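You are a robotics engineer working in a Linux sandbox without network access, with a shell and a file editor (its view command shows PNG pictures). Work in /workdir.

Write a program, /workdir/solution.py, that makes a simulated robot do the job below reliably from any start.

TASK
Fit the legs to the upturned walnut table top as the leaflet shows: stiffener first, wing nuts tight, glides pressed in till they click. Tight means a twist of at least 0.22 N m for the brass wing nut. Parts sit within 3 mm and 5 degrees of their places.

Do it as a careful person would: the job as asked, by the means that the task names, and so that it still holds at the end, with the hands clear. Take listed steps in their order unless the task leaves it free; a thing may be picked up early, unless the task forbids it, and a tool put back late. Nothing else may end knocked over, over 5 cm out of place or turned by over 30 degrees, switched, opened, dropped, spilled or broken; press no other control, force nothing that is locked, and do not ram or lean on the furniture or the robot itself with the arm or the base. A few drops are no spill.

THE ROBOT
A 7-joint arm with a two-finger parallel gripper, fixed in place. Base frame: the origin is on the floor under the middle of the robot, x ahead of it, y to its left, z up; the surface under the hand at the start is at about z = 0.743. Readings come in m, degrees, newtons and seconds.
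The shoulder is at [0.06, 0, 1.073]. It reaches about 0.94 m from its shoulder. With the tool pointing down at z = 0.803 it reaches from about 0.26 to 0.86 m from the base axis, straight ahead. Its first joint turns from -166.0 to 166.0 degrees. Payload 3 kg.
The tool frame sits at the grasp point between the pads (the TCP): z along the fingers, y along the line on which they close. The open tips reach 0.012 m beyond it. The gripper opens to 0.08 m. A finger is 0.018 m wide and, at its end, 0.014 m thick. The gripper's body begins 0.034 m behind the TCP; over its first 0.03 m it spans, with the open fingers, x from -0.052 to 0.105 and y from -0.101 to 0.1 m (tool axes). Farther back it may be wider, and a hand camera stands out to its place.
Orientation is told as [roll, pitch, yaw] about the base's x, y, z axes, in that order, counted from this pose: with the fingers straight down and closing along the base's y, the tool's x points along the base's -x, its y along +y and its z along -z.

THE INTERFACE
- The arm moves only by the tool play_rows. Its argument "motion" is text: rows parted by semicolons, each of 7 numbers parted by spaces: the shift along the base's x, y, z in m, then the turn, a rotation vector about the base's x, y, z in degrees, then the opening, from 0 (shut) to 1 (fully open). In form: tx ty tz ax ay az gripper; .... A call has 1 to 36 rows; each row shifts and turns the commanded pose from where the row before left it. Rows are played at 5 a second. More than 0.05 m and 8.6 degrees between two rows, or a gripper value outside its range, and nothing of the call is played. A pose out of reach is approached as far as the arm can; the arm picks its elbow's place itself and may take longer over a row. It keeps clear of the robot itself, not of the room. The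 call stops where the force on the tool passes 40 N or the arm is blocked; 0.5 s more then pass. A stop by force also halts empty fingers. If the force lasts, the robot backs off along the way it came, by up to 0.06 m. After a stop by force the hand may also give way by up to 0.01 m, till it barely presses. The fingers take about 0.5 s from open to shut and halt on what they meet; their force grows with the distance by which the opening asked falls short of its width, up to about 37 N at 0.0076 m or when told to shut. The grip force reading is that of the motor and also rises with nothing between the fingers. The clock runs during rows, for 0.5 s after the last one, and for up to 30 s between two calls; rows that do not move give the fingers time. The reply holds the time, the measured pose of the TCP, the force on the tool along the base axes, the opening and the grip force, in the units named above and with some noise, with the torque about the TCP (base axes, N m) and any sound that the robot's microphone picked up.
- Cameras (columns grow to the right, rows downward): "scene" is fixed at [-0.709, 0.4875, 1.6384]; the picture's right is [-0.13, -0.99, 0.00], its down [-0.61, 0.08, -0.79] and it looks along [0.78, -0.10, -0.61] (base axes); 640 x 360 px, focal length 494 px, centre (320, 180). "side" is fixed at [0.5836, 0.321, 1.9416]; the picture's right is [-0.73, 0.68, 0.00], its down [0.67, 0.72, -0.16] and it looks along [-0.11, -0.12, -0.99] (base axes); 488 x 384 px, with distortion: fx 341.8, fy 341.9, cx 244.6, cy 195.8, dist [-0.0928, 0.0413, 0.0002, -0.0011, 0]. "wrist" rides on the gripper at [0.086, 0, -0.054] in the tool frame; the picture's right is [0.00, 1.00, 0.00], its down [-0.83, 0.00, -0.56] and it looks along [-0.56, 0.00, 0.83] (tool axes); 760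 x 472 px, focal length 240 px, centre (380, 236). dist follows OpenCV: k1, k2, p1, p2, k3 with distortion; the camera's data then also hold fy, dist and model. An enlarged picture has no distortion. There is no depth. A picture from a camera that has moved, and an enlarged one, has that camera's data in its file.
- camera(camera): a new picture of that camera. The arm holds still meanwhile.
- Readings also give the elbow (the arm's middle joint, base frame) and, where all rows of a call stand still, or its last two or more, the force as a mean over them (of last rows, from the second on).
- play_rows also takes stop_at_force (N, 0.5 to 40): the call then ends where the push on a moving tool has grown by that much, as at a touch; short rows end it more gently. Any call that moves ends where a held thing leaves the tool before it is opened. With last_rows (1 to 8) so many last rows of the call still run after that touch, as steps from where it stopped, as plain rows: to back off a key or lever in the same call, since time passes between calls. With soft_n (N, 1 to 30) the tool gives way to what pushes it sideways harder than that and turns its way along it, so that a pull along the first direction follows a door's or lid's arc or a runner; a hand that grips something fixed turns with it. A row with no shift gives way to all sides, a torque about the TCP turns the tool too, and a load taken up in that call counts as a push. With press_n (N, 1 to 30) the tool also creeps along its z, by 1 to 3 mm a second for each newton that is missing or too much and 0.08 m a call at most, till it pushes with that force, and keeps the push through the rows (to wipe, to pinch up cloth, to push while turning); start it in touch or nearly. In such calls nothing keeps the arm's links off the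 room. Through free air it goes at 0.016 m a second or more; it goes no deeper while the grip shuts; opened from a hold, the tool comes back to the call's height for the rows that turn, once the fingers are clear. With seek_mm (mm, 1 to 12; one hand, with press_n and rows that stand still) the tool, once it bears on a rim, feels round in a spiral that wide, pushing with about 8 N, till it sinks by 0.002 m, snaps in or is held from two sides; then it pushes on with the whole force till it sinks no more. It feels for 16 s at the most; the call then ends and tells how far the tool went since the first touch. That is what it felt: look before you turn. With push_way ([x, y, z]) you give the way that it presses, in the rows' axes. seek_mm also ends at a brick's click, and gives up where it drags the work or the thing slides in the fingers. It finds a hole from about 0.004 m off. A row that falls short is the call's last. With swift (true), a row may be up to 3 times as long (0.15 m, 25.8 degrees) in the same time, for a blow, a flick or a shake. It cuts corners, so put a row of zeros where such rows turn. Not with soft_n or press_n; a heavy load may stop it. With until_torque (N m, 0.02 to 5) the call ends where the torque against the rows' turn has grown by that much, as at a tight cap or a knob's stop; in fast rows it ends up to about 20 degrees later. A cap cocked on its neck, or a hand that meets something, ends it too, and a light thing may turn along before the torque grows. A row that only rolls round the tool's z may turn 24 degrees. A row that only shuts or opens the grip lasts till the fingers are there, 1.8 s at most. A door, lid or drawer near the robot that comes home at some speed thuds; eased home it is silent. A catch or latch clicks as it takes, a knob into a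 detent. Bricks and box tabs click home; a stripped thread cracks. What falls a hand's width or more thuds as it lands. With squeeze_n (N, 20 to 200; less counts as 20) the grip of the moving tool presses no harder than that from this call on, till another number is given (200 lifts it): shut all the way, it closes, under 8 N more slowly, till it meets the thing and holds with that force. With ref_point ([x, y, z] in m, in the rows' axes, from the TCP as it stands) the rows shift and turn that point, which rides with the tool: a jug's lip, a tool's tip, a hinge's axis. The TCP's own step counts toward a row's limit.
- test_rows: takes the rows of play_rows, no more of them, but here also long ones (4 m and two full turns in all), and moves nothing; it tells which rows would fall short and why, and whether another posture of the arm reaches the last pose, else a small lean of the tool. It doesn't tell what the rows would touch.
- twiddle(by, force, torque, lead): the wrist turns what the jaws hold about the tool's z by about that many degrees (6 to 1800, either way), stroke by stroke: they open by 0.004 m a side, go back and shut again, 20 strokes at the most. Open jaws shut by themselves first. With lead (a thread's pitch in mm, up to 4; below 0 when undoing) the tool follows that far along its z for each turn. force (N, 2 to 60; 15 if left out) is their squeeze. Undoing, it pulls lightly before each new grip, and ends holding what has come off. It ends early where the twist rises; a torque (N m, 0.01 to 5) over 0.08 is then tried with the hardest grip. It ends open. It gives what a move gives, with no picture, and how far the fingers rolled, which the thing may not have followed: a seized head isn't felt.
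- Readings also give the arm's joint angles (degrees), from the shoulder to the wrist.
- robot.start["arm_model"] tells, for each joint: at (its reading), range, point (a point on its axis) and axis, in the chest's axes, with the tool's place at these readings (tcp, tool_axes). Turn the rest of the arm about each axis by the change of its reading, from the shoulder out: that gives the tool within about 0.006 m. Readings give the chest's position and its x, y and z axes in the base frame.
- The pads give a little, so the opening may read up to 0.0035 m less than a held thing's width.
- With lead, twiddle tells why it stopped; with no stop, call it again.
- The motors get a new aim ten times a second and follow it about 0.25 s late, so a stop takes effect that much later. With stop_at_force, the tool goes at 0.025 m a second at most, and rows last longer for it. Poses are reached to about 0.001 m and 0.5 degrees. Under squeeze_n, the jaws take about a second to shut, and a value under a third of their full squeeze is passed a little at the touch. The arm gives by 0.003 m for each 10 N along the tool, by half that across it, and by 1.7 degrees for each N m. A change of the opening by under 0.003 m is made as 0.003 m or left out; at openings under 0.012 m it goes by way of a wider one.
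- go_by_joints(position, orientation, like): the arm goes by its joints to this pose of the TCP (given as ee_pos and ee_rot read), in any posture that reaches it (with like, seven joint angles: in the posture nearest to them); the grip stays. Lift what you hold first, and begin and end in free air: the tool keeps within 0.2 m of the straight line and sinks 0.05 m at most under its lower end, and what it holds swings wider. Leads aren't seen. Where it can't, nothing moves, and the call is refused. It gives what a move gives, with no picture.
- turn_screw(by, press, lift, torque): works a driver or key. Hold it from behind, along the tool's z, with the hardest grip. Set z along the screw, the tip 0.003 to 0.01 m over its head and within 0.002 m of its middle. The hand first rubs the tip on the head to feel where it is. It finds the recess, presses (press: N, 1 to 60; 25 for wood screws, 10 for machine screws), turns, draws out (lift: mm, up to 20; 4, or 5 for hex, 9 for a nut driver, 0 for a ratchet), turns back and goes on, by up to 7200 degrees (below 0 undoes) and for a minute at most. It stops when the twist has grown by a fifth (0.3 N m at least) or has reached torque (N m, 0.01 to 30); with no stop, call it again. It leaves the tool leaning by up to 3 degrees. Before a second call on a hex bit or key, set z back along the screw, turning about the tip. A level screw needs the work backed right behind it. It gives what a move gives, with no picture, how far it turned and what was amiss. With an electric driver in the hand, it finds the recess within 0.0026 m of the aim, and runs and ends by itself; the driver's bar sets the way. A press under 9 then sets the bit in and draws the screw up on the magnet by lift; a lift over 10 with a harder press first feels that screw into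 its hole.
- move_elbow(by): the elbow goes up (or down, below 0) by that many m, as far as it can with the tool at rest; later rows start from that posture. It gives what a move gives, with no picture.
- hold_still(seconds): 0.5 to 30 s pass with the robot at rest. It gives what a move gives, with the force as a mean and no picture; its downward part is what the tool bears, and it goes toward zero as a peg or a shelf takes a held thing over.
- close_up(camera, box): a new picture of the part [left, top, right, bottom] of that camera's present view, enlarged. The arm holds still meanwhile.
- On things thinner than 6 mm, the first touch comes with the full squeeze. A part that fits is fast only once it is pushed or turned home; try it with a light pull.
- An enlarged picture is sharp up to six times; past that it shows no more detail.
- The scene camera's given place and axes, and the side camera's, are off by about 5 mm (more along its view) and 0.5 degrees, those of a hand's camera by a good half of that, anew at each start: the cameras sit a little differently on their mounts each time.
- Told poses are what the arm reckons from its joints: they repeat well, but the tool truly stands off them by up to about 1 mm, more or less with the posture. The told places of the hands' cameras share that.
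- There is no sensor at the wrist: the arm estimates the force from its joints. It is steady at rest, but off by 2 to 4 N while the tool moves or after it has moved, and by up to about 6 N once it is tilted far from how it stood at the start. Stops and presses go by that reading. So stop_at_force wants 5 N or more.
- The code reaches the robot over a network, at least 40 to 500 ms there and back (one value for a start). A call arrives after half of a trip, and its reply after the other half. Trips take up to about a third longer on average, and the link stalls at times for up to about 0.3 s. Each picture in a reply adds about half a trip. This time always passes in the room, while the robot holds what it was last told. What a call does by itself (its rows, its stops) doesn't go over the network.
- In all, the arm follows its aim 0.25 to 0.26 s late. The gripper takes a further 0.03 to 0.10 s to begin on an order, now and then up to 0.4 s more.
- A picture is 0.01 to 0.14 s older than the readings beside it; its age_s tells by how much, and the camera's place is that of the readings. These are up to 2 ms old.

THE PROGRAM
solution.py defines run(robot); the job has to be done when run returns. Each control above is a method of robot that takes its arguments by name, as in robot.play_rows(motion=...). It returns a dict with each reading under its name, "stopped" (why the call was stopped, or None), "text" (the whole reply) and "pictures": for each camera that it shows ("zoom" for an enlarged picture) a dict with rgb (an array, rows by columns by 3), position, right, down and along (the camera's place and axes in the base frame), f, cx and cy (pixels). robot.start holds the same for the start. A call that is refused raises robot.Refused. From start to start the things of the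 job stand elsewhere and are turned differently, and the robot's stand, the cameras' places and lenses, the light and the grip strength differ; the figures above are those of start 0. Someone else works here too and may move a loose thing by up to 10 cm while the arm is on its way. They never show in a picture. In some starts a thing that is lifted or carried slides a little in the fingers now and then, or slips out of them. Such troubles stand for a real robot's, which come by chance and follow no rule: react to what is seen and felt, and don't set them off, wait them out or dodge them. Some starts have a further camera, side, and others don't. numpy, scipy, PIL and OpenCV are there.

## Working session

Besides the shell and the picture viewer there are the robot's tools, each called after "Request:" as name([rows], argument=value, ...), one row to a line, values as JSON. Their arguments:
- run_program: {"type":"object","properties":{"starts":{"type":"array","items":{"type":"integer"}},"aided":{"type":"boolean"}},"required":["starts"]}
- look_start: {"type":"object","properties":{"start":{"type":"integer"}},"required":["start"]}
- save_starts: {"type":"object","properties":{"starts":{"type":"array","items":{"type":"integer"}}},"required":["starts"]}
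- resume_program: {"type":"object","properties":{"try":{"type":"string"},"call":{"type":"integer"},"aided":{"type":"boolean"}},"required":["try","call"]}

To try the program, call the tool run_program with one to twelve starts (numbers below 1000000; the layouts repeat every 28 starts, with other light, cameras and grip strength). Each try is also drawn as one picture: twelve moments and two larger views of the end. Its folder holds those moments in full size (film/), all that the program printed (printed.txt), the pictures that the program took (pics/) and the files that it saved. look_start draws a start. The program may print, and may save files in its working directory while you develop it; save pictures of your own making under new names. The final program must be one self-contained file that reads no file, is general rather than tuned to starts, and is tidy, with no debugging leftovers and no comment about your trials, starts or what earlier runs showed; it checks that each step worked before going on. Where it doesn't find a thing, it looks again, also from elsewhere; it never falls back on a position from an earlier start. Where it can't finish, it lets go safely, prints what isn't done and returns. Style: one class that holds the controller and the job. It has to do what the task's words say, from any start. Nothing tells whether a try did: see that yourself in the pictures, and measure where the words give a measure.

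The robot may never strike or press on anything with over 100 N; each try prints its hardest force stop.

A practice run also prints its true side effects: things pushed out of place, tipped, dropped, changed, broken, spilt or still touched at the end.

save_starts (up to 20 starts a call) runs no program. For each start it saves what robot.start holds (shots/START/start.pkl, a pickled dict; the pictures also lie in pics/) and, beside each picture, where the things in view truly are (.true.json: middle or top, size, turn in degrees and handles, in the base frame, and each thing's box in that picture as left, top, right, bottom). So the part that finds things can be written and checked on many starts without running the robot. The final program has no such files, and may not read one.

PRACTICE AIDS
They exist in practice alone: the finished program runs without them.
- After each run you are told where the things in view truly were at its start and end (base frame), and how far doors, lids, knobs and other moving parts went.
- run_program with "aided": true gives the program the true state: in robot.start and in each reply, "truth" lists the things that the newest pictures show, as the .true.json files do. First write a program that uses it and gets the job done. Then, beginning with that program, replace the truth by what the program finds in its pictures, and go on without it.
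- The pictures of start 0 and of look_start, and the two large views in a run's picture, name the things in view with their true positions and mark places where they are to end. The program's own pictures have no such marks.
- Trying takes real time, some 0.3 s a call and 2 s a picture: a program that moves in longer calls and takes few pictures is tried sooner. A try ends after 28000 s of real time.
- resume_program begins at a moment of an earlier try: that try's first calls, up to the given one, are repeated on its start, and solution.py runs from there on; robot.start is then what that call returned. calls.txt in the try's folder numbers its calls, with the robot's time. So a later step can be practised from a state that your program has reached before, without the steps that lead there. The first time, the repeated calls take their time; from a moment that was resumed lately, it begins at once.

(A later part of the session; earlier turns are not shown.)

```bash
cd /workdir; cat src/head.py src/geo.py src/parts.py
```

```text
from itertools import groupby, product
from types import SimpleNamespace as Record

import cv2
import numpy as np
from scipy.spatial import ConvexHull
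from scipy.spatial.transform import Rotation

# ---------------------------------------------------------------- poses

X, Y, Z = np.eye(3)
FINGERS_DOWN = np.diag([-1.0, 1.0, -1.0])


def unit(vector):
    return vector / (np.linalg.norm(vector, axis=-1, keepdims=True) + 1e-12)


def wrap(degrees, period=360.0):
    return (degrees + period / 2) % period - period / 2


def turn(axis, degrees):
    return Rotation.from_rotvec(np.asarray(axis) * degrees, degrees=True).as_matrix()


def turn_vector(rotation):
    return Rotation.from_matrix(rotation).as_rotvec(degrees=True)


def pose(position=(0, 0, 0), rotation=np.eye(3)):
    result = np.eye(4)
    result[:3, :3], result[:3, 3] = rotation, position
    return result


def level(position, yaw):
    return pose(position, turn(Z, yaw))


def inverse(place):
    return pose(-place[:3, :3].T @ place[:3, 3], place[:3, :3].T)


def apply(place, points):
    return np.asarray(points) @ place[:3, :3].T + place[:3, 3]


def shifted(place, shift):
    return pose(place[:3, 3] + shift, place[:3, :3])


def nudged(place, change):
    """The pose moved by change[:3] and turned by change[3:] (degrees) about its own origin."""
    return pose(place[:3, 3] + change[:3], turn(change[3:], 1.0) @ place[:3, :3])


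def change_between(start, end):
    return np.r_[end[:3, 3] - start[:3, 3], turn_vector(end[:3, :3] @ start[:3, :3].T)]


def heading(vector):
    return np.degrees(np.arctan2(vector[1], vector[0]))


def toward(degrees):
    return np.array([np.cos(np.radians(degrees)), np.sin(np.radians(degrees)), 0.0])


def angle_between(first, second):
    return np.degrees(np.arccos(np.clip(unit(first) @ unit(second), -1, 1)))


def aligning(source, target):
    """The least rotation that takes one direction into another."""
    return turn(unit(np.cross(source, target)), angle_between(source, target))


# ---------------------------------------------------------------- shapes
# A shape has edge samples (point, tangent, normals of the two faces that meet there),
# round walls (x, y, radius, low, high) whose outline depends on the eye, and convex
# solids (corners, planes and whether parts may lie on them) that hide what is behind them.

def shape(edges=(), walls=(), solids=()):
    return Record(edges=np.array(edges, float).reshape(-1, 4, 3), walls=list(walls), solids=list(solids))


def joined(*shapes):
    return shape(np.concatenate([part.edges for part in shapes]),
                 [wall for part in shapes for wall in part.walls],
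                 [solid for part in shapes for solid in part.solids])


def solid_of(corners, bears=False):
    return Record(corners=corners, planes=np.unique(ConvexHull(corners).equations.round(7), axis=0), bears=bears)


def box(low, high, bears=False):
    return solid_of(corners_of(low, high), bears)


def placed(place, solids):
    return [Record(corners=apply(place, solid.corners), planes=solid.planes @ inverse(place), bears=solid.bears)
            for solid in solids]


def skin_of(hulls, spacing):
    """Points all over the surfaces of convex bodies, each given by its corners."""
    points = []
    for corners in hulls:
        for first, second, third in corners[ConvexHull(corners).simplices]:
            longest = np.linalg.norm([second - first, third - second, first - third], axis=1).max()
            shares = np.linspace(0, 1, int(longest / spacing) + 2)
            out, across = (values.reshape(-1, 1) for values in np.meshgrid(shares, shares))
            points.append(first + out * (second - first + across * (third - second)))
    points = np.vstack([*hulls, *points])
    return points[np.unique((points / spacing).round(), axis=0, return_index=True)[1]]


def corners_of(low, high):
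    return np.array(list(product(*zip(low, high))), float)


def line(start, end, first_face, second_face, count):
    start, end = np.array(start, float), np.array(end, float)
    return shape([[start + (end - start) * share, unit(end - start), first_face, second_face]
                  for share in np.linspace(0, 1, count + 2)[1:-1]])


def ring(radius, height, first_face, second_face, at=(0, 0), count=32):
    """A circle round z; each face is given by its normal as (outward, upward)."""
    rays = [toward(angle) for angle in np.arange(count) * 360 / count]
    return shape([[ray * radius + (*at, height), np.cross(Z, ray), ray * first_face[0] + Z * first_face[1],
                   ray * second_face[0] + Z * second_face[1]] for ray in rays])


def hole(radius, height, at=(0, 0), facing=1, count=20):
    return ring(radius, height, (0, facing), (0, facing), at, count)


def drum(radius, low, high, at=(0, 0), bevel=0.0, count=32):
    """An upright cylinder with bevelled rims."""
    steps = [(radius - bevel, low, (0, -1), (1, -1)), (radius, low + bevel, (1, -1), (1, 0)),
             (radius, high - bevel, (1, 0), (1, 1)), (radius - bevel, high, (1, 1), (0, 1))]
    if not bevel:
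        steps = [(radius, low, (0, -1), (1, 0)), (radius, high, (1, 0), (0, 1))]
    rims = joined(*[ring(*step, at, count) for step in steps])
    return shape(rims.edges, [(*at, radius, low + bevel, high - bevel)], [solid_of(rims.edges[:, 0])])


def prism(outline, low, high, counts, rotation=np.eye(3)):
    """A convex outline (anticlockwise) drawn out along z; counts: samples on each side, then on each upright."""
    corners = np.column_stack([outline, np.zeros(len(outline))])
    sides = list(zip(corners, np.roll(corners, -1, axis=0)))
    faces = [unit(np.cross(end - start, Z)) for start, end in sides]
    lines = []
    for index, (start, end) in enumerate(sides):
        lines += [line(start + low * Z, end + low * Z, faces[index], -Z, counts[index]),
                  line(start + high * Z, end + high * Z, faces[index], Z, counts[index]),
                  line(start + low * Z, start + high * Z, faces[index], faces[index - 1], counts[-1])]
    solid = solid_of(np.vstack([corners + low * Z, corners + high * Z]) @ rotation.T)
    return shape(joined(*lines).edges @ rotation.T, solids=[solid])


def block(low, high, counts):
    outline = [(low[0], low[1]), (high[0], low[1]), (high[0], high[1]), (low[0], high[1])]
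    return prism(outline, low[2], high[2], [*counts[:2], *counts])


def slot(half_x, half_y, height, counts):
    corners = [(-half_x, -half_y, height), (half_x, -half_y, height), (half_x, half_y, height),
               (-half_x, half_y, height)]
    return joined(*[line(corners[i], corners[(i + 1) % 4], Z, Z, counts[i % 2]) for i in range(4)])


def samples_of(model, eye):
    """The edge samples together with the outlines of the round walls, as seen from the eye."""
    found = [model.edges]
    for x, y, radius, low, high in model.walls:
        offset = eye[:2] - (x, y)
        spread = np.degrees(np.arccos(min(1.0, radius / (np.linalg.norm(offset) + 1e-9))))
        for side in (-1, 1):
            outline = np.tile([toward(heading(offset) + side * spread) * radius + (x, y, 0), Z,
                               toward(heading(offset)), toward(heading(offset))], (5, 1, 1))
            outline[:, 0, 2] = np.linspace(low, high, 7)[1:-1]
            found.append(outline)
    return np.concatenate(found)


def hidden(points, eye, solids, skin=0.0002):
    """Which points have one of the solids between them and the eye."""
    rays = eye - points
    result = np.zeros(len(points), bool)
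    for solid in solids:
        outside = points @ solid.planes[:, :3].T + solid.planes[:, 3] + skin
        rate = rays @ solid.planes[:, :3].T
        crossing = -outside / np.where(np.abs(rate) < 1e-12, 1e-12, rate)
        enter = np.where(rate <= -1e-12, crossing, 0).max(axis=1)
        leave = np.where(rate > -1e-12, crossing, 1).min(axis=1)
        result |= np.minimum(leave, 1) > np.maximum(enter, 0)
    return result


# ---------------------------------------------------------------- the parts (m, each in its own axes)

STUDS = [np.array([x, y, 0.0]) for x in (-0.145, 0.145) for y in (-0.04, 0.04)]
BENCH, STUD_HEIGHT, TOP_HEIGHT, RIDGE_HEIGHT = 0.74, 0.020, 0.031, 0.026
PLATE, LEG_HEIGHT, LEG_SPAN = 0.004, 0.120, 0.126
BAR = [(-0.0062, 0), (0.0062, 0), (0.007, 0.0008), (0.007, 0.0132), (0.0062, 0.014), (-0.0062, 0.014),
       (-0.007, 0.0132), (-0.007, 0.0008)]
WING = [(0.006, 0.0018), (0.0135, 0.0042), (0.0194, 0.013), (0.0177, 0.0198), (0.0119, 0.0202), (0.0061, 0.0099)]


def top_shape():
    """The walnut top, counted from its upper face, with the groove, the studs and the rim of its mat."""
    pieces = [slot(0.1522, 0.0076, 0, (60, 6)), slot(0.2, 0.1448, 0, (40, 30))]
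    for stud in STUDS:
        shank = drum(0.0039, 0, STUD_HEIGHT - 0.001, stud[:2])
        pieces.append(shape(hole(0.003, STUD_HEIGHT, stud[:2]).edges, shank.walls, shank.solids))
    for side in (-1, 1):
        pieces += [shape(solids=[box((-0.21, side * 0.145, -TOP_HEIGHT), (0.21, side * 0.156, -0.028))]),
                   shape(solids=[box((side * 0.2, -0.156, -TOP_HEIGHT), (side * 0.211, 0.156, -0.028))])]
    return joined(*pieces, shape(solids=[box((-0.2, -0.145, -0.028), (0.2, 0.145, -0.001), bears=True)]))


def holder_shape():
    model = joined(block((-0.052, -0.12, 0), (0.052, 0.12, 0.018), (14, 30, 2)),
                   block((0.0235, -0.115, 0.018), (0.0325, 0.115, RIDGE_HEIGHT), (2, 24, 1)),
                   *[hole(0.004, 0.018, (-0.028, y)) for y in (-0.09, -0.03, 0.03, 0.09)])
    for solid in model.solids:
        solid.bears = True
    return model


def frame_shape():
    pieces = [block((-0.0238, -0.1278, 0), (0.0238, 0.1278, PLATE), (8, 30, 1))]
    pieces[0].solids[0].bears = True
    slant = [(0.0973, PLATE), (0.1187, PLATE), (LEG_SPAN + 0.0107, 0.108), (LEG_SPAN - 0.0107, 0.108)]
    for side in (-1, 1):
        middle = np.array([0, side * LEG_SPAN, 0])
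        pieces += [prism(slant, -0.0107, 0.0107, [3, 14, 3, 14, 3], turn(Z, 90 * side) @ turn(X, 90)),
                   block(middle + (-0.0107, -0.0107, 0.108), middle + (0.0107, 0.0107, LEG_HEIGHT), (8, 8, 2)),
                   hole(0.004, LEG_HEIGHT, middle[:2]), hole(0.005, PLATE, (0, side * 0.04))]
    return joined(*pieces)


SHAPES = {
    "top": top_shape(),
    "holder": holder_shape(),
    "leaflet": joined(prism([(-0.21, 0.006), (0.21, 0.006), (0.21, 0.303), (-0.21, 0.303)], -0.002, 0,
                            [30, 20, 30, 20, 1], turn(X, 60)), shape(solids=[box((-0.21, 0, 0), (0.21, 0.15, 0.005))])),
    "stiffener": prism(BAR, -0.1497, 0.1497, [8, 0] * 4 + [12], turn(unit(X + Y + Z), 120)),
    "frame": frame_shape(),
    "washer": joined(drum(0.012, 0, 0.002), hole(0.0043, 0.002), hole(0.0043, 0, facing=-1)),
    "nut": joined(drum(0.008, 0, 0.010), hole(0.0043, 0.010), hole(0.0043, 0, facing=-1),
                  *[prism(WING, -0.0018, 0.0018, [4] * 6 + [1], turn(Z, yaw) @ turn(X, 90)) for yaw in (0, 180)]),
    "glide": joined(drum(0.013, 0.010, 0.021, bevel=0.0012), drum(0.0037, 0, 0.0112, bevel=0.001, count=16)),
}
CORNERS = {kind: np.vstack([solid.corners for solid in model.solids]) for kind, model in SHAPES.items()}
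COUNTS = {"frame": 2, "stiffener": 1, "glide": 4, "nut": 4, "washer": 4}
SMALL = ("washer", "nut", "glide")

# The attitudes in which a part can lie on a flat surface, upright first, each with the turn after which it repeats.
RESTS = {
    "stiffener": [(np.eye(3), 180)],
    "frame": [(np.eye(3), 180)],
    "washer": [(np.eye(3), 1)],
    "nut": [(np.eye(3), 180), (turn(X, 180), 180), (turn(X, 121), 360),
            *((turn(Y, roll) @ turn(X, 90), 360) for roll in (-19, 0, 19))],
    "glide": [(np.eye(3), 1), (turn(X, 180), 1), (turn(X, 90), 360), (turn(X, 48), 360)],
}


def seats_in_order():
    """The seats as the leaflet orders them, each with its pose on the top or on the frame that fills its host."""
    def seat(kind, position, host=None):
        return Record(kind=kind, place=pose(position), host=host, part=None, done=False)

    frames = [seat("frame", (x, 0, 0)) for x in (-0.145, 0.145)]
    return [seat("stiffener", (0, 0, -0.014)), *frames,
            *(seat("washer", stud + PLATE * Z) for stud in STUDS),
            *(seat("nut", stud + (PLATE + 0.002) * Z) for stud in STUDS),
            *(seat("glide", (0, y, LEG_HEIGHT - 0.010), frame) for frame in frames for y in (LEG_SPAN, -LEG_SPAN))]


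def resting(kind, rotation, middle, height):
    """The pose of a part that lies on a surface of this height, its middle over this point."""
    corners = CORNERS[kind] @ rotation.T
    centre = (corners.min(axis=0) + corners.max(axis=0)) / 2
    return pose((*(middle - centre)[:2], height - corners[:, 2].min()), rotation)


def middle_of(thing):
    return apply(thing.place, CORNERS[thing.kind]).mean(axis=0)


def tilt_of(place):
    return angle_between(place[:3, 2], Z)


def finger_solids(width):
    """Both fingers in the tool's axes, a little enlarged but for their gripping faces."""
    pad = corners_of((-0.0098, 0.0, -0.0085), (0.0098, 0.0155, 0.013))
    shank = np.vstack([corners_of((-0.0105, 0.006, -0.006), (0.0105, 0.017, -0.005)),
                       corners_of((-0.012, 0.012, -0.046), (0.012, 0.036, -0.030))])
    return [(piece + (0, width / 2, 0)) * (1, side, 1) for piece in (pad, shank) for side in (-1, 1)]


def hand_solids(width):
    """All of the hand that the wrist camera sees."""
    return [*map(solid_of, finger_solids(width)), box((-0.022, -0.102, -0.05), (0.022, 0.102, -0.034))]
```

```bash
cd /workdir; sed -n 1,420p src/job.py
```

```text
# ---------------------------------------------------------------- the controller and the job

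MOUNT = pose((0.0861, 0, -0.0543), turn(Y, -34.216) @ turn(Z, 90))
PLAIN_LENS = Record(f=240.0, centre=np.array([380.0, 236.0]))
TOUCH, PRESS, TWIST, STROKE_OPENING = 8, 28, 0.42, 0.052

# Where the hand stands to look over the bench: x and y in the top's axes, and its yaw off the top's y.
STATIONS = [(0.36, -0.08, 0), (0.0, -0.08, 0), (-0.36, -0.08, 0)]
MORE_STATIONS = [(-0.2, 0.02, 40), (-0.45, 0.05, -40), (-0.2, -0.1, -70), (0.2, -0.1, 70), (0.45, 0.05, 40),
                 (0.2, 0.02, -40), (0.0, 0.05, 130)]

# What is enlarged to line a part up with its seat.
LANDMARKS = {**{kind: [CORNERS[kind]] for kind in SMALL},
             "stiffener": [corners_of((side * 0.06, -0.045, 0), (side * 0.155, 0.045, 0.02)) for side in (-1, 1)],
             "frame": [CORNERS["frame"], *(corners_of((-0.025, side * 0.02, 0), (0.025, side * 0.06, 0.02))
                                           for side in (-1, 1))]}


class Setback(Exception):
    """A step did not work out and has to be tried again."""


class TableFitter:
    def __init__(self, robot):
        self.robot, self.reading = robot, robot.start
        self.aim, self.opening, self.mount = self.hand, self.width, MOUNT
        self.things, self.seats, self.shunned = [], seats_in_order(), []
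        self.walnut, self.outline = None, np.zeros((0, 2))
        self.cargo, self.held, self.held_width = None, None, 0.0

    # ------------------------------------------------------------ what is known

    @property
    def hand(self):
        attitude = Rotation.from_euler("xyz", self.reading["ee_rot"], degrees=True).as_matrix()
        return pose(self.reading["ee_pos"], attitude @ FINGERS_DOWN)

    @property
    def width(self):
        return self.reading["gripper_width"]

    @property
    def top(self):
        return self.things[0].place

    @property
    def bench(self):
        return self.top[2, 3] - TOP_HEIGHT

    @property
    def plane(self):
        """The plane in which parts are sought, a little over the bench."""
        return self.top @ pose((0, 0.08, 0.01 - TOP_HEIGHT))

    def all_of(self, *kinds):
        return [thing for thing in self.things if thing.kind in kinds]

    def loose(self, *kinds):
        taken = [self.cargo, *(seat.part for seat in self.seats)]
        return [thing for thing in self.all_of(*kinds) if not any(thing is other for other in taken)]

    def missing(self, *kinds):
        return sum(COUNTS.get(kind, 1) - len(self.all_of(kind)) for kind in kinds)

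    def note(self, kind, place):
        self.things.append(Record(kind=kind, place=place))

    def forget(self, thing):
        self.things = [other for other in self.things if other is not thing]

    def host_of(self, seat):
        return seat.host.part if seat.host else self.things[0]

    def place_of(self, seat):
        return self.host_of(seat).place @ seat.place

    def lies_in(self, thing, seat):
        sideways, upward = misfit(thing.kind, thing.place, self.place_of(seat))
        return sideways < 0.0028 and -0.002 < upward < ENTRIES[seat.kind].rest + 0.0025

    def chart(self, without=None, ends=True, more=()):
        """The heights of all that stands on the bench; past the bench's ends there may be walls."""
        standing = [thing for thing in (*self.things, *more) if thing is not self.cargo and thing is not without]
        clouds = [apply(thing.place, SKINS[thing.kind]) for thing in standing]
        if ends and len(self.outline):
            clouds.append(apply(self.plane, [(x, y, 0.6) for y in np.arange(-0.3, 0.45, CELL) for x in
                                             (self.outline[:, 0].min() - 0.045, self.outline[:, 0].max() + 0.045)]))
        return chart_of(clouds, self.bench, self.shunned)

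    # ------------------------------------------------------------ moving

    def rows_through(self, way):
        rows, aim = [], self.aim
        for target in way:
            change = change_between(aim, target)
            change = np.r_[change[:3].round(4), change[3:].round(1)]
            aim = nudged(aim, change)
            rows.append(" ".join(f"{value:.4f}" for value in (*change, min(1.0, self.opening / OPEN))))
        return "; ".join(rows), aim

    def play(self, way, **options):
        """Take the hand through these poses; tells why it was stopped, if it was."""
        for first in range(0, len(way), 36):
            motion, self.aim = self.rows_through(way[first:first + 36])
            self.reading = self.robot.play_rows(motion=motion, **options)
            stopped = self.reading["stopped"]
            if stopped:
                self.aim = self.hand
            if self.cargo:
                self.cargo.place = self.hand @ self.held
                if self.width < 0.001 or "left the tool" in (stopped or ""):
                    self.forget(self.cargo)
                    self.cargo = None
                    raise Setback("the part has slipped out of the fingers")
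            if stopped:
                return stopped
        return None

    def move(self, target, step=0.02, **options):
        return self.play(way_between(self.aim, target, step) + [target], **options)

    def rise(self, height, step=0.01):
        return self.move(shifted(self.aim, height * Z), step)

    def lower(self, target, step=0.002):
        """Go down to the target gently, ending at a touch; tells how far above it the hand has stayed."""
        self.move(target, step, stop_at_force=TOUCH)
        return self.hand[2, 3] - target[2, 3]

    def grip(self, opening):
        self.opening = opening
        self.play([self.aim] * 2)

    def resync(self):
        """In free air, take a lasting gap between the commanded and the measured pose into account."""
        gap = change_between(self.aim, self.hand)
        gap[:3] *= np.abs(gap[:3]) > 0.00055
        gap[3:] *= np.abs(gap[3:]) > 0.4
        self.aim = nudged(self.aim, gap)
        return gap.any()

    def settle(self, target):
        """Come down on a pose in free air, more exactly than a plain move does."""
        for _ in range(4):
            self.play(way_between(self.aim, shifted(target, 0.004 * Z), 0.01) + [target] * 3)
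            if not self.resync():
                break

    def travel(self, target, onward=None):
        """Go up, across over everything on the bench, and down to the target, if the arm reaches it and onward."""
        chart = self.chart(ends=False)
        skin = finger_skin(max(self.width, self.opening))
        if self.cargo:
            skin = np.vstack([skin, apply(self.held, SKINS[self.cargo.kind][::5])])
        height = max(lifted_clear(chart, hand, skin)[2, 3]
                     for hand in [self.aim, *map(clear_of_shoulder, way_between(self.aim, target, 0.012, 4.0)), target])
        up, over = (shifted(hand, (height - hand[2, 3]) * Z) for hand in (self.aim, target))
        across = [clear_of_shoulder(hand) for hand in way_between(up, over, 0.03)[:-1]]
        way = [up, up, *across, over, over, over, target, target, target]
        self.check_reach([up, *across[2::3], over, target] + [onward] * (onward is not None))
        stopped = self.play([hand for start, end in zip([self.aim, *way], way) for hand in way_between(start, end, 0.035)])
        if stopped or np.linalg.norm(self.hand[:3, 3] - target[:3, 3]) > 0.008:
            self.shunned.append(target)
            raise Setback(stopped or "the arm has fallen short")
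        self.resync()

    def stand_at(self, hand):
        """Open the fingers and go to look from this pose, or from as much higher as there is room."""
        self.opening = OPEN
        self.travel(lifted_clear(self.chart(), clear_of_shoulder(hand), finger_skin(OPEN)))

    def check_reach(self, way):
        if "fall short" in self.robot.test_rows(motion=self.rows_through(way)[0])["text"]:
            self.shunned.append(way[-1])
            raise Setback("the arm doesn't reach there")

    # ------------------------------------------------------------ looking

    def wrist_view(self, picture):
        view = view_of(picture)
        view.hand, view.camera = self.hand, self.hand @ self.mount
        view.blinds = placed(inverse(self.mount), hand_solids(self.width))
        return view

    def look(self, points=None):
        """A picture from the wrist camera, enlarged round these points if there are any."""
        if points is None:
            return self.wrist_view(self.robot.camera(camera="wrist")["pictures"]["wrist"])
        size = 2 * PLAIN_LENS.centre
        spots = np.clip(pixels_of(PLAIN_LENS, apply(inverse(self.hand @ self.mount), points)), 0, size)
        half = np.clip((np.ptp(spots, axis=0) / size).max() * 0.6 + 0.015, 1 / 12, 0.5) * size
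        middle = np.clip((spots.min(axis=0) + spots.max(axis=0)) / 2, half, size - half)
        frame = np.r_[middle - half, middle + half].round().astype(int).tolist()
        return self.wrist_view(self.robot.close_up(camera="wrist", box=frame)["pictures"]["zoom"])

    def masked(self, view, without=None):
        """The view together with all the known things that may hide something in it."""
        solids = [solid for thing in self.things if thing is not without
                  for solid in placed(inverse(view.camera) @ thing.place, SHAPES[thing.kind].solids)]
        return Record(**{**vars(view), "blinds": view.blinds + solids})

    def best_of(self, view, fits):
        """Of several fits, the one that agrees best with the view's edges and colours; None if none does well."""
        for fit in fits:
            fit.merit = fit.support * (fit.support > 0.5)
            if fit.kind in COUNTS:
                match = colour_match(view, fit.kind, fit.place, self.walnut)
                sound = match.shown > 0.25 and fit.support > 0.58 and match.overlap + 2 * fit.support > 1.65
                fit.merit = sound * (fit.support + match.overlap / 2)
        return max((fit for fit in fits if fit.merit), key=lambda fit: fit.merit, default=None)

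    def locate(self, kind, views, groups, reach, step):
        """The pose of the top, the holder or the leaflet near a guess from one of the groups, or None."""
        fit = self.best_of(views[0], [fit for guesses in groups for fit in
                                      fits_of(views, kind, guesses, reach, step, (step, step, 0.001, 0, 0, 4), 2)])
        return fit and fit.place

    def resting_guesses(self, kind, view, blob):
        """The ways in which a part may lie on the surfaces that the line of sight to a blob meets."""
        eye, spot = view.camera[:3, 3], blob[:3, 3]
        beds = {round(self.bench + height, 4) for height in (0, RIDGE_HEIGHT * (kind == "washer"))}
        for thing in self.all_of("top", "holder", "frame") if kind in SMALL else self.all_of("top"):
            beds |= {round(solid.corners[:, 2].max() + 0.001 * (thing.kind == "top"), 4)
                     for solid in placed(thing.place, SHAPES[thing.kind].solids)
                     if solid.bears and hidden(eye + 1.3 * (spot - eye)[None], eye, [solid], -0.008)[0]}
        guesses = []
        for bed, (rotation, period) in product(beds, RESTS[kind]):
            height = bed + min(np.ptp(CORNERS[kind] @ rotation[2]) / 2, 0.01)
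            middle = eye + (spot - eye) * (height - eye[2]) / (spot[2] - eye[2])
            yaws = range(0, period, 12) if kind in SMALL else heading(blob[:3, 0]) + np.arange(-4.5, 5, 1.5)
            lengthwise = blob[:3, int(kind == "frame")]
            guesses += [resting(kind, turn(Z, yaw) @ rotation, middle + shift * lengthwise, bed)
                        for yaw in yaws for shift in ((0,) if kind in SMALL else (-0.05, 0, 0.05))]
        return guesses

    def identify(self, kinds, blob, hints=(), without=None):
        """Enlarge a spot and find which of these kinds of part lies there, and how; None if none does."""
        small = kinds[0] in SMALL
        around = blob[:3, 3] + corners_of((-0.024,) * 3, (0.024,) * 3) if small else apply(blob, CORNERS[kinds[0]])
        view = self.masked(self.look(around), without)
        reach, step, slack = (0.012, 0.001, (0.0007, 1.5, 1.5, 6)) if small else (0.028, 0.002, (0.0007, 0.2, 0.2, 3))
        fits = [fit for kind in kinds for fit in
                fits_of([view], kind, self.resting_guesses(kind, view, blob), reach, step, (step, step, *slack), 6)]
        if hints:
            fits += fits_of([view], kinds[0], hints, 0.004, 0.0007, (step, step, *slack), 3)
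        others = [middle_of(thing) for thing in self.all_of(*kinds) if thing is not without]
        return self.best_of(view, [fit for fit in fits if all(np.linalg.norm(middle_of(fit) - other) > 0.012
                                                              for other in others)])

    def refind(self, thing, hints=()):
        """Measure anew how a thing lies; forgets it if it is no longer there."""
        blob = pose(middle_of(thing), thing.place[:3, :3]) if thing.kind in SMALL else shifted(thing.place, 0.005 * Z)
        fit = self.identify([thing.kind], blob, [thing.place, *hints], thing)
        if fit:
            thing.place = fit.place
        else:
            self.forget(thing)
        return bool(fit)

    def scan(self, view):
        """Check the loose parts nearby against a picture, and look in it for those that are missing."""
        for thing in self.loose(*COUNTS):
            match = colour_match(self.masked(view, thing), thing.kind, thing.place, self.walnut)
            nearby = np.linalg.norm(middle_of(thing) - view.camera[:3, 3]) < 0.42
            if nearby and match.shown > 0.6 and match.overlap < 0.45:
                self.refind(thing)
        if self.missing("leaflet"):
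            self.find_leaflet([view])
        for kinds in (["frame"], ["stiffener"], ["nut"], ["washer", "glide"]):
            for sought in filter(self.missing, kinds):
                for blob in blobs_of(sought, self.masked(view), self.plane, self.outline, self.walnut,
                                     self.missing(*kinds) + 1):
                    fit = self.missing(sought) and self.identify(kinds, blob)
                    if fit and self.missing(fit.kind):
                        self.note(fit.kind, fit.place)
        self.find_holder()

    def find_leaflet(self, views):
        views = [self.masked(view) for view in views]
        groups = [[self.top @ level((x, 0.24, -TOP_HEIGHT), yaw) for yaw in range(-30, 31, 2)]
                  for x in (-0.2, -0.1, 0, 0.1, 0.2)]
        place = self.locate("leaflet", views, groups, 0.07, 0.005)
        if place is not None and colour_match(views[0], "leaflet", place, self.walnut).overlap > 0.5:
            self.note("leaflet", place)

    def find_holder(self):
        """The holder has the bench's colour, so it is sought under the washers that lie on its ridge."""
        washers = np.array([thing.place[:3, 3] for thing in self.loose("washer")
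                            if abs(thing.place[2, 3] - self.bench - RIDGE_HEIGHT) < 0.003]).reshape(-1, 3)
        for holder in self.all_of("holder"):
            if np.any(np.abs(apply(inverse(holder.place), washers)[:, :2] - (0.028, 0)) > (0.012, 0.125)):
                self.forget(holder)
        if not self.missing("holder") or not len(washers):
            return
        middle = washers.mean(axis=0)
        yaws = range(0, 360, 3)
        if len(washers) > 1:
            yaws = heading(washers[-1] - washers[0]) + np.array([-91, -90, -89, 89, 90, 91])
        guesses = [level((*middle[:2], self.bench), yaw) @ pose((-0.028, y, 0))
                   for yaw in yaws for y in np.arange(-0.09, 0.1, 0.03)]
        view = self.look(np.vstack([apply(guess, CORNERS["holder"]) for guess in guesses]))
        place = self.locate("holder", [self.masked(view)], [guesses], 0.006, 0.0015)
        if place is not None:
            self.note("holder", place)

    def survey(self, *kinds):
        """Look over the bench from one station after another till nothing of these kinds is missing."""
        stations = sorted(STATIONS, key=lambda spot: np.linalg.norm(apply(self.top, (*spot[:2], 0)) - self.aim[:3, 3]))
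        for x, y, yaw in stations + MORE_STATIONS:
            if not self.missing(*kinds):
                break
            try:
                self.stand_at(hand_at(apply(self.top, (x, y, 0.27)), heading(self.top[:3, 1]) + yaw))
            except Setback:
                continue
            view = self.look()
            if not yaw:
                corners = np.vstack([self.outline, bench_outline(self.masked(view), self.plane, self.walnut)])
                self.outline = corners[ConvexHull(corners).vertices] if len(corners) > 2 else corners
            self.scan(view)

    def find_top(self, guesses):
        """Look down on each guess in turn, and then all round, till the top is in view."""
        around = [pose(SHOULDER + 0.55 * toward(yaw)) for yaw in (0, 45, 90, -45, -90)]
        self.rise(max(0.0, BENCH + 0.36 - self.aim[2, 3]), 0.025)
        for guess in guesses + around:
            way = (guess[:3, 3] - SHOULDER) * (1, 1, 0)
            spot = SHOULDER + unit(way) * np.clip(np.linalg.norm(way) - 0.1, 0.38, 0.6)
            self.move(hand_at((*spot[:2], BENCH + 0.36), heading(way)), 0.035)
            self.play([self.aim])
            view = self.look()
            rough = top_guesses([view])[0]
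            place = self.locate("top", [view], [[rough @ level((0, 0, 0), yaw) for yaw in range(-15, 16, 2)]], 0.06, 0.004)
            if place is not None:
                colours, shown = floor_plan(view, place, (0.19, 0.13), 0.004)
                self.walnut = np.median(colours[shown], axis=0)
                return place @ level((0, 0, 0), 180 * (place[:3, 1] @ way < 0)), view
        raise Setback("the table top is nowhere to be seen")

    def calibrate(self):
        """Find how the wrist camera sits on the hand, and the top exactly, from views all round the studs."""
        views = []
        for x, yaws in ((-0.145, (-60, 30, 120)), (0.145, (120, 30, -60))):
            spot = apply(self.top, (x, 0, 0))
            for yaw in yaws:
                self.travel(hand_at(spot + (0.125 if yaw == 30 else 0.155) * Z, heading(spot - SHOULDER) + yaw))
                views.append(self.look(spot + corners_of((-0.05, -0.05, 0), (0.05, 0.05, STUD_HEIGHT))))
                if yaw == 30:
                    views.append(self.look())

        def staged(change, view):
            camera = view.hand @ self.mount @ nudged(np.eye(4), change[6:])
            return SHAPES["top"], inverse(camera) @ nudged(self.top, change[:6])

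        slack = (0.003, 0.003, 0.002, 0.1, 0.1, 1, 0.003, 0.003, 0.004, 0.4, 0.4, 0.4)
        change, support = fit_edges(views, staged, slack, (30, 30, 20, 20, 12, 8, 8, 5, 3, 2, 2))
        self.mount = self.mount @ nudged(np.eye(4), change[6:])
        self.things[0].place = nudged(self.top, change[:6])
        return support > 0.7 and views[2::4]

    def get_bearings(self):
        pictures = self.robot.start["pictures"]
        place, view = self.find_top(top_guesses([view_of(pictures["scene"]), self.wrist_view(pictures["wrist"])]))
        self.things = []
        self.note("top", place)
        views = self.calibrate() or self.calibrate()
        if not views:
            raise Setback("the wrist camera's pictures don't agree with the table top")
        self.find_leaflet([Record(**{**vars(each), "camera": each.hand @ self.mount}) for each in (view, *views)])
        self.survey(*COUNTS, "leaflet", "holder")

    def check_cargo(self, views):
        """Measure how the held part sits between the fingers; tells whether it could be made out."""
        thing, pivot = self.cargo, self.hand @ pose(rotation=turn(X, 90))
        views = [self.masked(view, thing) for view in views]
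        swings = range(-30, 31, 3) if thing.kind in SMALL else range(-10, 11)
        sags = (-3, -1.5, 0, 1.5, 3) if thing.kind == "frame" else (0,)
        guesses = [self.hand @ pose(rotation=turn(Y, swing) @ turn(X, sag)) @ self.held for swing in swings for sag in sags]
        slack = (0.001 * (thing.kind != "stiffener"), 0.001, 0.0003, 1.5, 1.5, 3)
        fits = [fit_pose(views, thing.kind, thing.place, slack, (20, 12, 8, 5, 3, 2), pivot)]
        fits[0].support += 0.03
        fit = self.best_of(views[0], fits + fits_of(views, thing.kind, guesses, 0.0084, 0.0007, slack, 4, pivot))
        if fit:
            thing.place, self.held = fit.place, inverse(self.hand) @ fit.place
        return bool(fit)

    def close_looks(self, *places):
        """Enlarged pictures of the held part and of the poses that it is to take."""
        return [self.look(np.vstack([apply(place, points) for place in (self.cargo.place, *places)]))
                for points in LANDMARKS[self.cargo.kind]]

    # ------------------------------------------------------------ handling

    def grip_for(self, thing, seat, near=None):
        """The best grip to bring a thing to that seat or, without one, to a free spot on the top; or None."""
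        others = self.chart(thing)
        drops = drops_into(thing.kind, self.place_of(seat)) if seat else drops_onto(thing, self.top, others)
        return best_grip(thing, self.chart(), others, drops, *((self.aim, 0.003) if near is None else (near, 0.1)))

    def drop_for(self, drops, former=None):
        """The best way to let go of the held part, keeping to a former one while that still serves."""
        chart = self.chart()
        drop = (former and best_drop(chart, self.held, self.held_width, [former])
                or best_drop(chart, self.held, self.held_width, drops(self.held)))
        if not drop:
            raise Setback("there is no room to let go of the part as it is held")
        return drop

    def approach(self, thing, seat, grip):
        """Come over a thing, looking twice on the way, and tell the grip for it as it lies now."""
        missing = self.missing(*COUNTS)
        for attempt in range(4):
            if thing.kind == "stiffener":
                self.stand_at(side_on(thing.place))
            else:
                self.opening = grip.opening if attempt else OPEN
                height = 0.04 if attempt else max(0.06, self.bench + 0.15 - grip.hand[2, 3])
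                self.travel(shifted(grip.hand, height * Z), grip.hand)
            if attempt:
                self.refind(thing)
```

```bash
cd /workdir; sed -n 420,680p src/job.py
```

```text
                self.refind(thing)
            else:
                self.scan(self.look())
            if self.missing(*COUNTS) > missing or not any(thing is other for other in self.things):
                raise Setback("a part is no longer where it was")
            former, grip = grip, self.grip_for(thing, seat, grip.hand)
            if not grip:
                raise Setback("the part can't be taken as it lies")
            if attempt and alike(former.hand, grip.hand):
                return grip
        raise Setback("the pictures disagree on how the part lies")

    def take(self, thing, seat, grip):
        grip = self.approach(thing, seat, grip)
        self.opening = grip.opening
        self.travel(shifted(grip.hand, 0.035 * Z), grip.hand)
        self.settle(shifted(grip.hand, 0.03 * Z))
        flat = thing.kind == "washer" and grip.reach < 0.002
        blocked = self.lower(shifted(grip.hand, 0.004 * Z), 0.004) > 0.003
        blocked = blocked or self.lower(shifted(grip.hand, -0.008 * flat * Z), 0.001) > 0.002 + 0.008 * flat
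        if not blocked:
            self.grip(0.0)
        if blocked or not -0.005 < self.width - grip.pinch.width < 0.002:
            self.shunned.append(grip.hand)
            self.grip(grip.opening)
            raise Setback("the fingers haven't got hold of the part")
        closing = self.hand[:3, 1]
        aside = (self.hand[:3, 3] - apply(thing.place, grip.pinch.point)) @ closing
        self.cargo, self.held_width = thing, grip.pinch.width
        self.held = inverse(self.hand) @ shifted(thing.place, aside * closing)
        self.rise(0.02, 0.005)

    def release(self):
        """Open the fingers just enough, draw them off and tell what they held."""
        thing, self.cargo = self.cargo, None
        self.grip(self.held_width + 0.007)
        self.rise(0.03, 0.006)
        self.opening = OPEN
        self.rise(0.03)
        if thing.kind == "stiffener":
            self.stand_at(side_on(thing.place))
        return thing

    def set_down(self):
        """Put the held part on a free spot of the top."""
        drops = drops_onto(self.cargo, self.top, self.chart())
        drop = self.drop_for(drops)
        self.travel(shifted(drop.place, 0.03 * Z) @ inverse(self.held), drop.place @ inverse(self.held))
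        if self.check_cargo(self.close_looks()):
            drop = self.drop_for(drops, drop)
        self.travel(shifted(drop.place, 0.015 * Z) @ inverse(self.held))
        self.lower(shifted(drop.place, drop.height * Z) @ inverse(self.held), 0.0015)
        if not self.refind(self.release()):
            raise Setback("the part hasn't stayed where it was set down")

    def line_up(self, seat):
        """Hold the part over its seat and measure both in the same pictures; tells the drop."""
        drops, host, drop = drops_into(seat.kind, self.place_of(seat)), self.host_of(seat), None
        for _ in range(4):
            drop = self.drop_for(drops, drop)
            hand = drop.place @ inverse(self.held)
            self.travel(shifted(hand, (ENTRIES[seat.kind].entry + 0.02) * Z), shifted(hand, drop.height * Z))
            views = self.close_looks(drop.place)
            if not self.check_cargo(views):
                raise Setback("the held part can't be made out")
            drop = self.drop_for(drops, drop)
            change = change_between(hand, drop.place @ inverse(self.held))
            if np.linalg.norm(change[:3]) < 0.006 and np.linalg.norm(change[3:]) < 5:
                break
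        views = [self.masked(view, host) for view in views]
        fits = fits_of(views, host.kind, [host.place], 0.005 if seat.host else 0.002, 0.0005,
                       (0.0007, 0.0007, 0.0002, 0, 0, 0.1), 1)
        if fits and fits[0].support > 0.45:
            drop.place = fits[0].place @ inverse(host.place) @ drop.place
        return drop

    def insert(self, seat):
        """Lower the held part into its seat, and let go once it is seen to have entered."""
        way = ENTRIES[seat.kind]
        for aside in (0 * X, 0 * X, *(0.001 * toward(yaw) for yaw in (0, 120, 240))):
            drop = self.line_up(seat)
            hand = shifted(drop.place, aside) @ inverse(self.held)
            self.settle(shifted(hand, (way.entry + 0.004) * Z))
            self.lower(shifted(hand, drop.height * Z), 0.0015)
            self.check_cargo(self.close_looks())
            sideways, upward = misfit(seat.kind, self.cargo.place, drop.place)
            if sideways < 0.003 and upward < min(way.entry - 0.002, drop.height + 0.004):
                break
            slope = self.cargo.place[2, 0] - drop.place[2, 0]
            if seat.kind == "stiffener" and abs(slope) > 0.004:
                self.held = self.held @ pose((0.0035 * np.sign(slope), 0, 0))
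            self.rise(0.015, 0.005)
        else:
            raise Setback("the part doesn't go into its seat")
        yaw = heading(self.top[:3, :3].T @ self.cargo.place[:3, 0])
        rested = drop.place @ level((0, 0, way.rest), yaw - heading(self.top[:3, :3].T @ drop.place[:3, 0]))
        thing = self.release()
        thing.place = rested
        hints = [shifted(rested, height * Z) for height in np.arange(0.003, way.entry + 0.002, 0.003)]
        if not (self.refind(thing, hints) and self.lies_in(thing, seat)):
            raise Setback("the part isn't in its seat")

    # ------------------------------------------------------------ fastening

    def read_nut(self, nut):
        view = self.masked(self.look(apply(nut.place, CORNERS["nut"])), nut)
        guesses = [nut.place @ level((0, 0, 0), yaw) for yaw in range(0, 180, 6)]
        fits = fits_of([view], "nut", guesses, 0.0015, 0.0005, (0.0005, 0.0005, 0.0007, 0.5, 0.5, 5), 3)
        fit = max(fits, key=lambda fit: fit.support, default=None)
        if not fit or fit.support < 0.45:
            raise Setback("the wing nut can't be made out")
        nut.place = level(fit.place[:3, 3], heading(fit.place[:3, 0]))

    def swing(self, nut, lean, first, last, **options):
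        """Turn the hand round a nut from one yaw to another."""
        yaws = np.linspace(first, last, int(abs(last - first) / 7.5) + 2)
        way = [turning_hand(nut.place[:3, 3], yaw, lean) for yaw in yaws]
        return self.play(way_between(self.aim, way[0]) + way[1:] + way[-1:], **options)

    def twist(self):
        """The torque with which the shut fingers turn the nut clockwise."""
        return self.reading["torque"][2]

    def tighten(self, seat):
        """Turn a wing nut stroke by stroke till it sits on its washer and resists with the full twist."""
        nut, home = seat.part, self.place_of(seat)[:3, 3]
        lanes, lane, yaw = lanes_at(self.chart(nut), home), None, 0.0
        if not lanes:
            raise Setback("the hand has no room to turn the wing nut")
        self.opening = STROKE_OPENING
        for _ in range(45):
            if lane:
                self.read_nut(nut)
            seating = nut.place[2, 3] - home[2] < 0.0015
            former, (lane, start) = lane, best_stroke(lanes, lane, heading(nut.place[:3, 0]), seating)
            if lane is former:
                self.swing(nut, lane.lean, yaw, start)
            else:
                self.travel(turning_hand(nut.place[:3, 3], start, lane.lean))
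            self.grip(0.0)
            twists = [self.twist()]
            if twists[0] < TWIST:
                self.swing(nut, lane.lean, start, lane.last, until_torque=0.3)
                twists = [self.twist()]
            yaw = start + wrap(heading(-self.aim[:3, 0]) - start + 170) - 170
            while twists[-1] > 0.2 and np.mean(twists[-2:]) < TWIST and yaw > lane.last + 2:
                self.swing(nut, lane.lean, yaw, yaw - 3)
                twists, yaw = twists + [self.twist()], yaw - 3
            self.grip(STROKE_OPENING)
            if np.mean(twists[-2:]) >= TWIST:
                self.read_nut(nut)
                if nut.place[2, 3] - home[2] < 0.0012:
                    self.rise(0.04)
                    return
        raise Setback("the wing nut doesn't get tight")

    def press(self, seat):
        """Press a glide home with the shut fingers."""
        glide = seat.part
        hand = best_press(self.chart(glide), apply(glide.place, (0, 0, 0.021)))
        self.opening = 0.0
        self.travel(shifted(hand, 0.012 * Z), shifted(hand, -0.003 * Z))
        self.move(shifted(hand, 0.002 * Z), 0.004)
        self.move(shifted(hand, -0.022 * Z), 0.001, stop_at_force=PRESS)
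        clicked = "snap" in str(self.reading.get("heard"))
        self.rise(0.03)
        self.opening = OPEN
        self.rise(0.03)
        home = self.place_of(seat)
        if not (self.refind(glide, [pose((*glide.place[:2, 3], home[2, 3]), glide.place[:3, :3])])
                and self.lies_in(glide, seat)):
            seat.part = None
            raise Setback("the glide isn't in its leg")
        if not clicked and glide.place[2, 3] - home[2, 3] > 0.0007:
            raise Setback("the glide hasn't clicked home")

    # ------------------------------------------------------------ the job

    def to_be_moved(self, seat):
        """Loose parts that lie in a seat's way, or that the frames would shut in once they are on."""
        area = apply(self.place_of(seat), CORNERS[seat.kind])
        found = [thing for thing in self.loose(*COUNTS) if thing.kind != seat.kind and depth_in(
            chart_of([apply(thing.place, SKINS[thing.kind])], self.bench, []),
            apply(self.place_of(seat), SKINS[seat.kind]), NEAR) > 0.001]
        if seat.kind == "frame":
            frames = [Record(kind="frame", place=self.place_of(other)) for other in self.seats if other.kind == "frame"]
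            for thing in self.loose(*SMALL):
                charts = [self.chart(without, more=frames) for without in (None, thing)]
                if not grips_on(thing, *charts) and np.linalg.norm(area[:, :2] - thing.place[:2, 3], axis=1).min() < 0.3:
                    found.append(thing)
        return found

    def next_move(self, seat):
        """Which thing to take next for this seat, whether it goes straight there, and by which grip."""
        def distance(thing, point):
            return np.linalg.norm(apply(thing.place, CORNERS[thing.kind]) - point, axis=1).min()

        parts = sorted(self.loose(seat.kind), key=lambda thing: distance(thing, self.place_of(seat)[:3, 3]))
        neighbours = sorted((thing for thing in self.loose(*COUNTS) if thing.kind != seat.kind),
                            key=lambda thing: min(distance(thing, middle_of(part)) for part in parts))
        for things, goal in ((self.to_be_moved(seat), None), (parts, seat), (parts, None), (neighbours[:2], None)):
            for thing in things:
                grip = self.grip_for(thing, goal)
                if grip:
                    return thing, goal, grip
        raise Setback(f"the hand can't get at the {seat.kind}")

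    def advance(self, seat):
        """Do the next thing that a seat needs."""
        if not seat.part:
            seat.part = next((thing for thing in self.loose(seat.kind) if self.lies_in(thing, seat)), None)
        if seat.part:
            if seat.kind == "frame":
                seat.part.place = seat.part.place @ level((0, 0, 0), 180 * (seat.part.place[:3, 0] @ self.top[:3, 0] < 0))
            elif seat.kind == "nut":
                self.tighten(seat)
            elif seat.kind == "glide":
                self.press(seat)
            seat.done = True
        elif not self.loose(seat.kind):
            raise Setback(f"no {seat.kind} is to be seen")
        else:
            thing, goal, grip = self.next_move(seat)
            self.take(thing, goal, grip)
            if goal:
                self.insert(seat)
            else:
                self.set_down()

    def recover(self):
        """After a setback: put down what is held, get clear, and look for what is missing."""
        if self.cargo:
            self.set_down()
        self.rise(max(0.02, self.bench + 0.12 - self.aim[2, 3]))
        self.grip(OPEN)
        self.scan(self.look())
        self.survey(*COUNTS)

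    def persist(self, step, finished):
        """Repeat a step, recovering from its setbacks, till it is finished; tells whether it got there."""
        troubled = False
        for _ in range(20):
            try:
                if troubled and self.outline.size:
                    self.recover()
                troubled = False
                step()
            except (Setback, self.robot.Refused) as setback:
                print("Setback:", setback)
                troubled = True
            if finished():
                return True
        return False

    def work(self):
        ready = self.persist(self.get_bearings, lambda: self.outline.size)
        for seat in self.seats:
            ready = ready and self.persist(lambda: self.advance(seat), lambda: seat.done)
        self.rise(max(0.0, BENCH + 0.28 - self.aim[2, 3]))
        undone = [seat.kind for seat in self.seats if not seat.done]
        print("Not done: " + ", ".join(undone) if undone else "The legs are fitted.")
```

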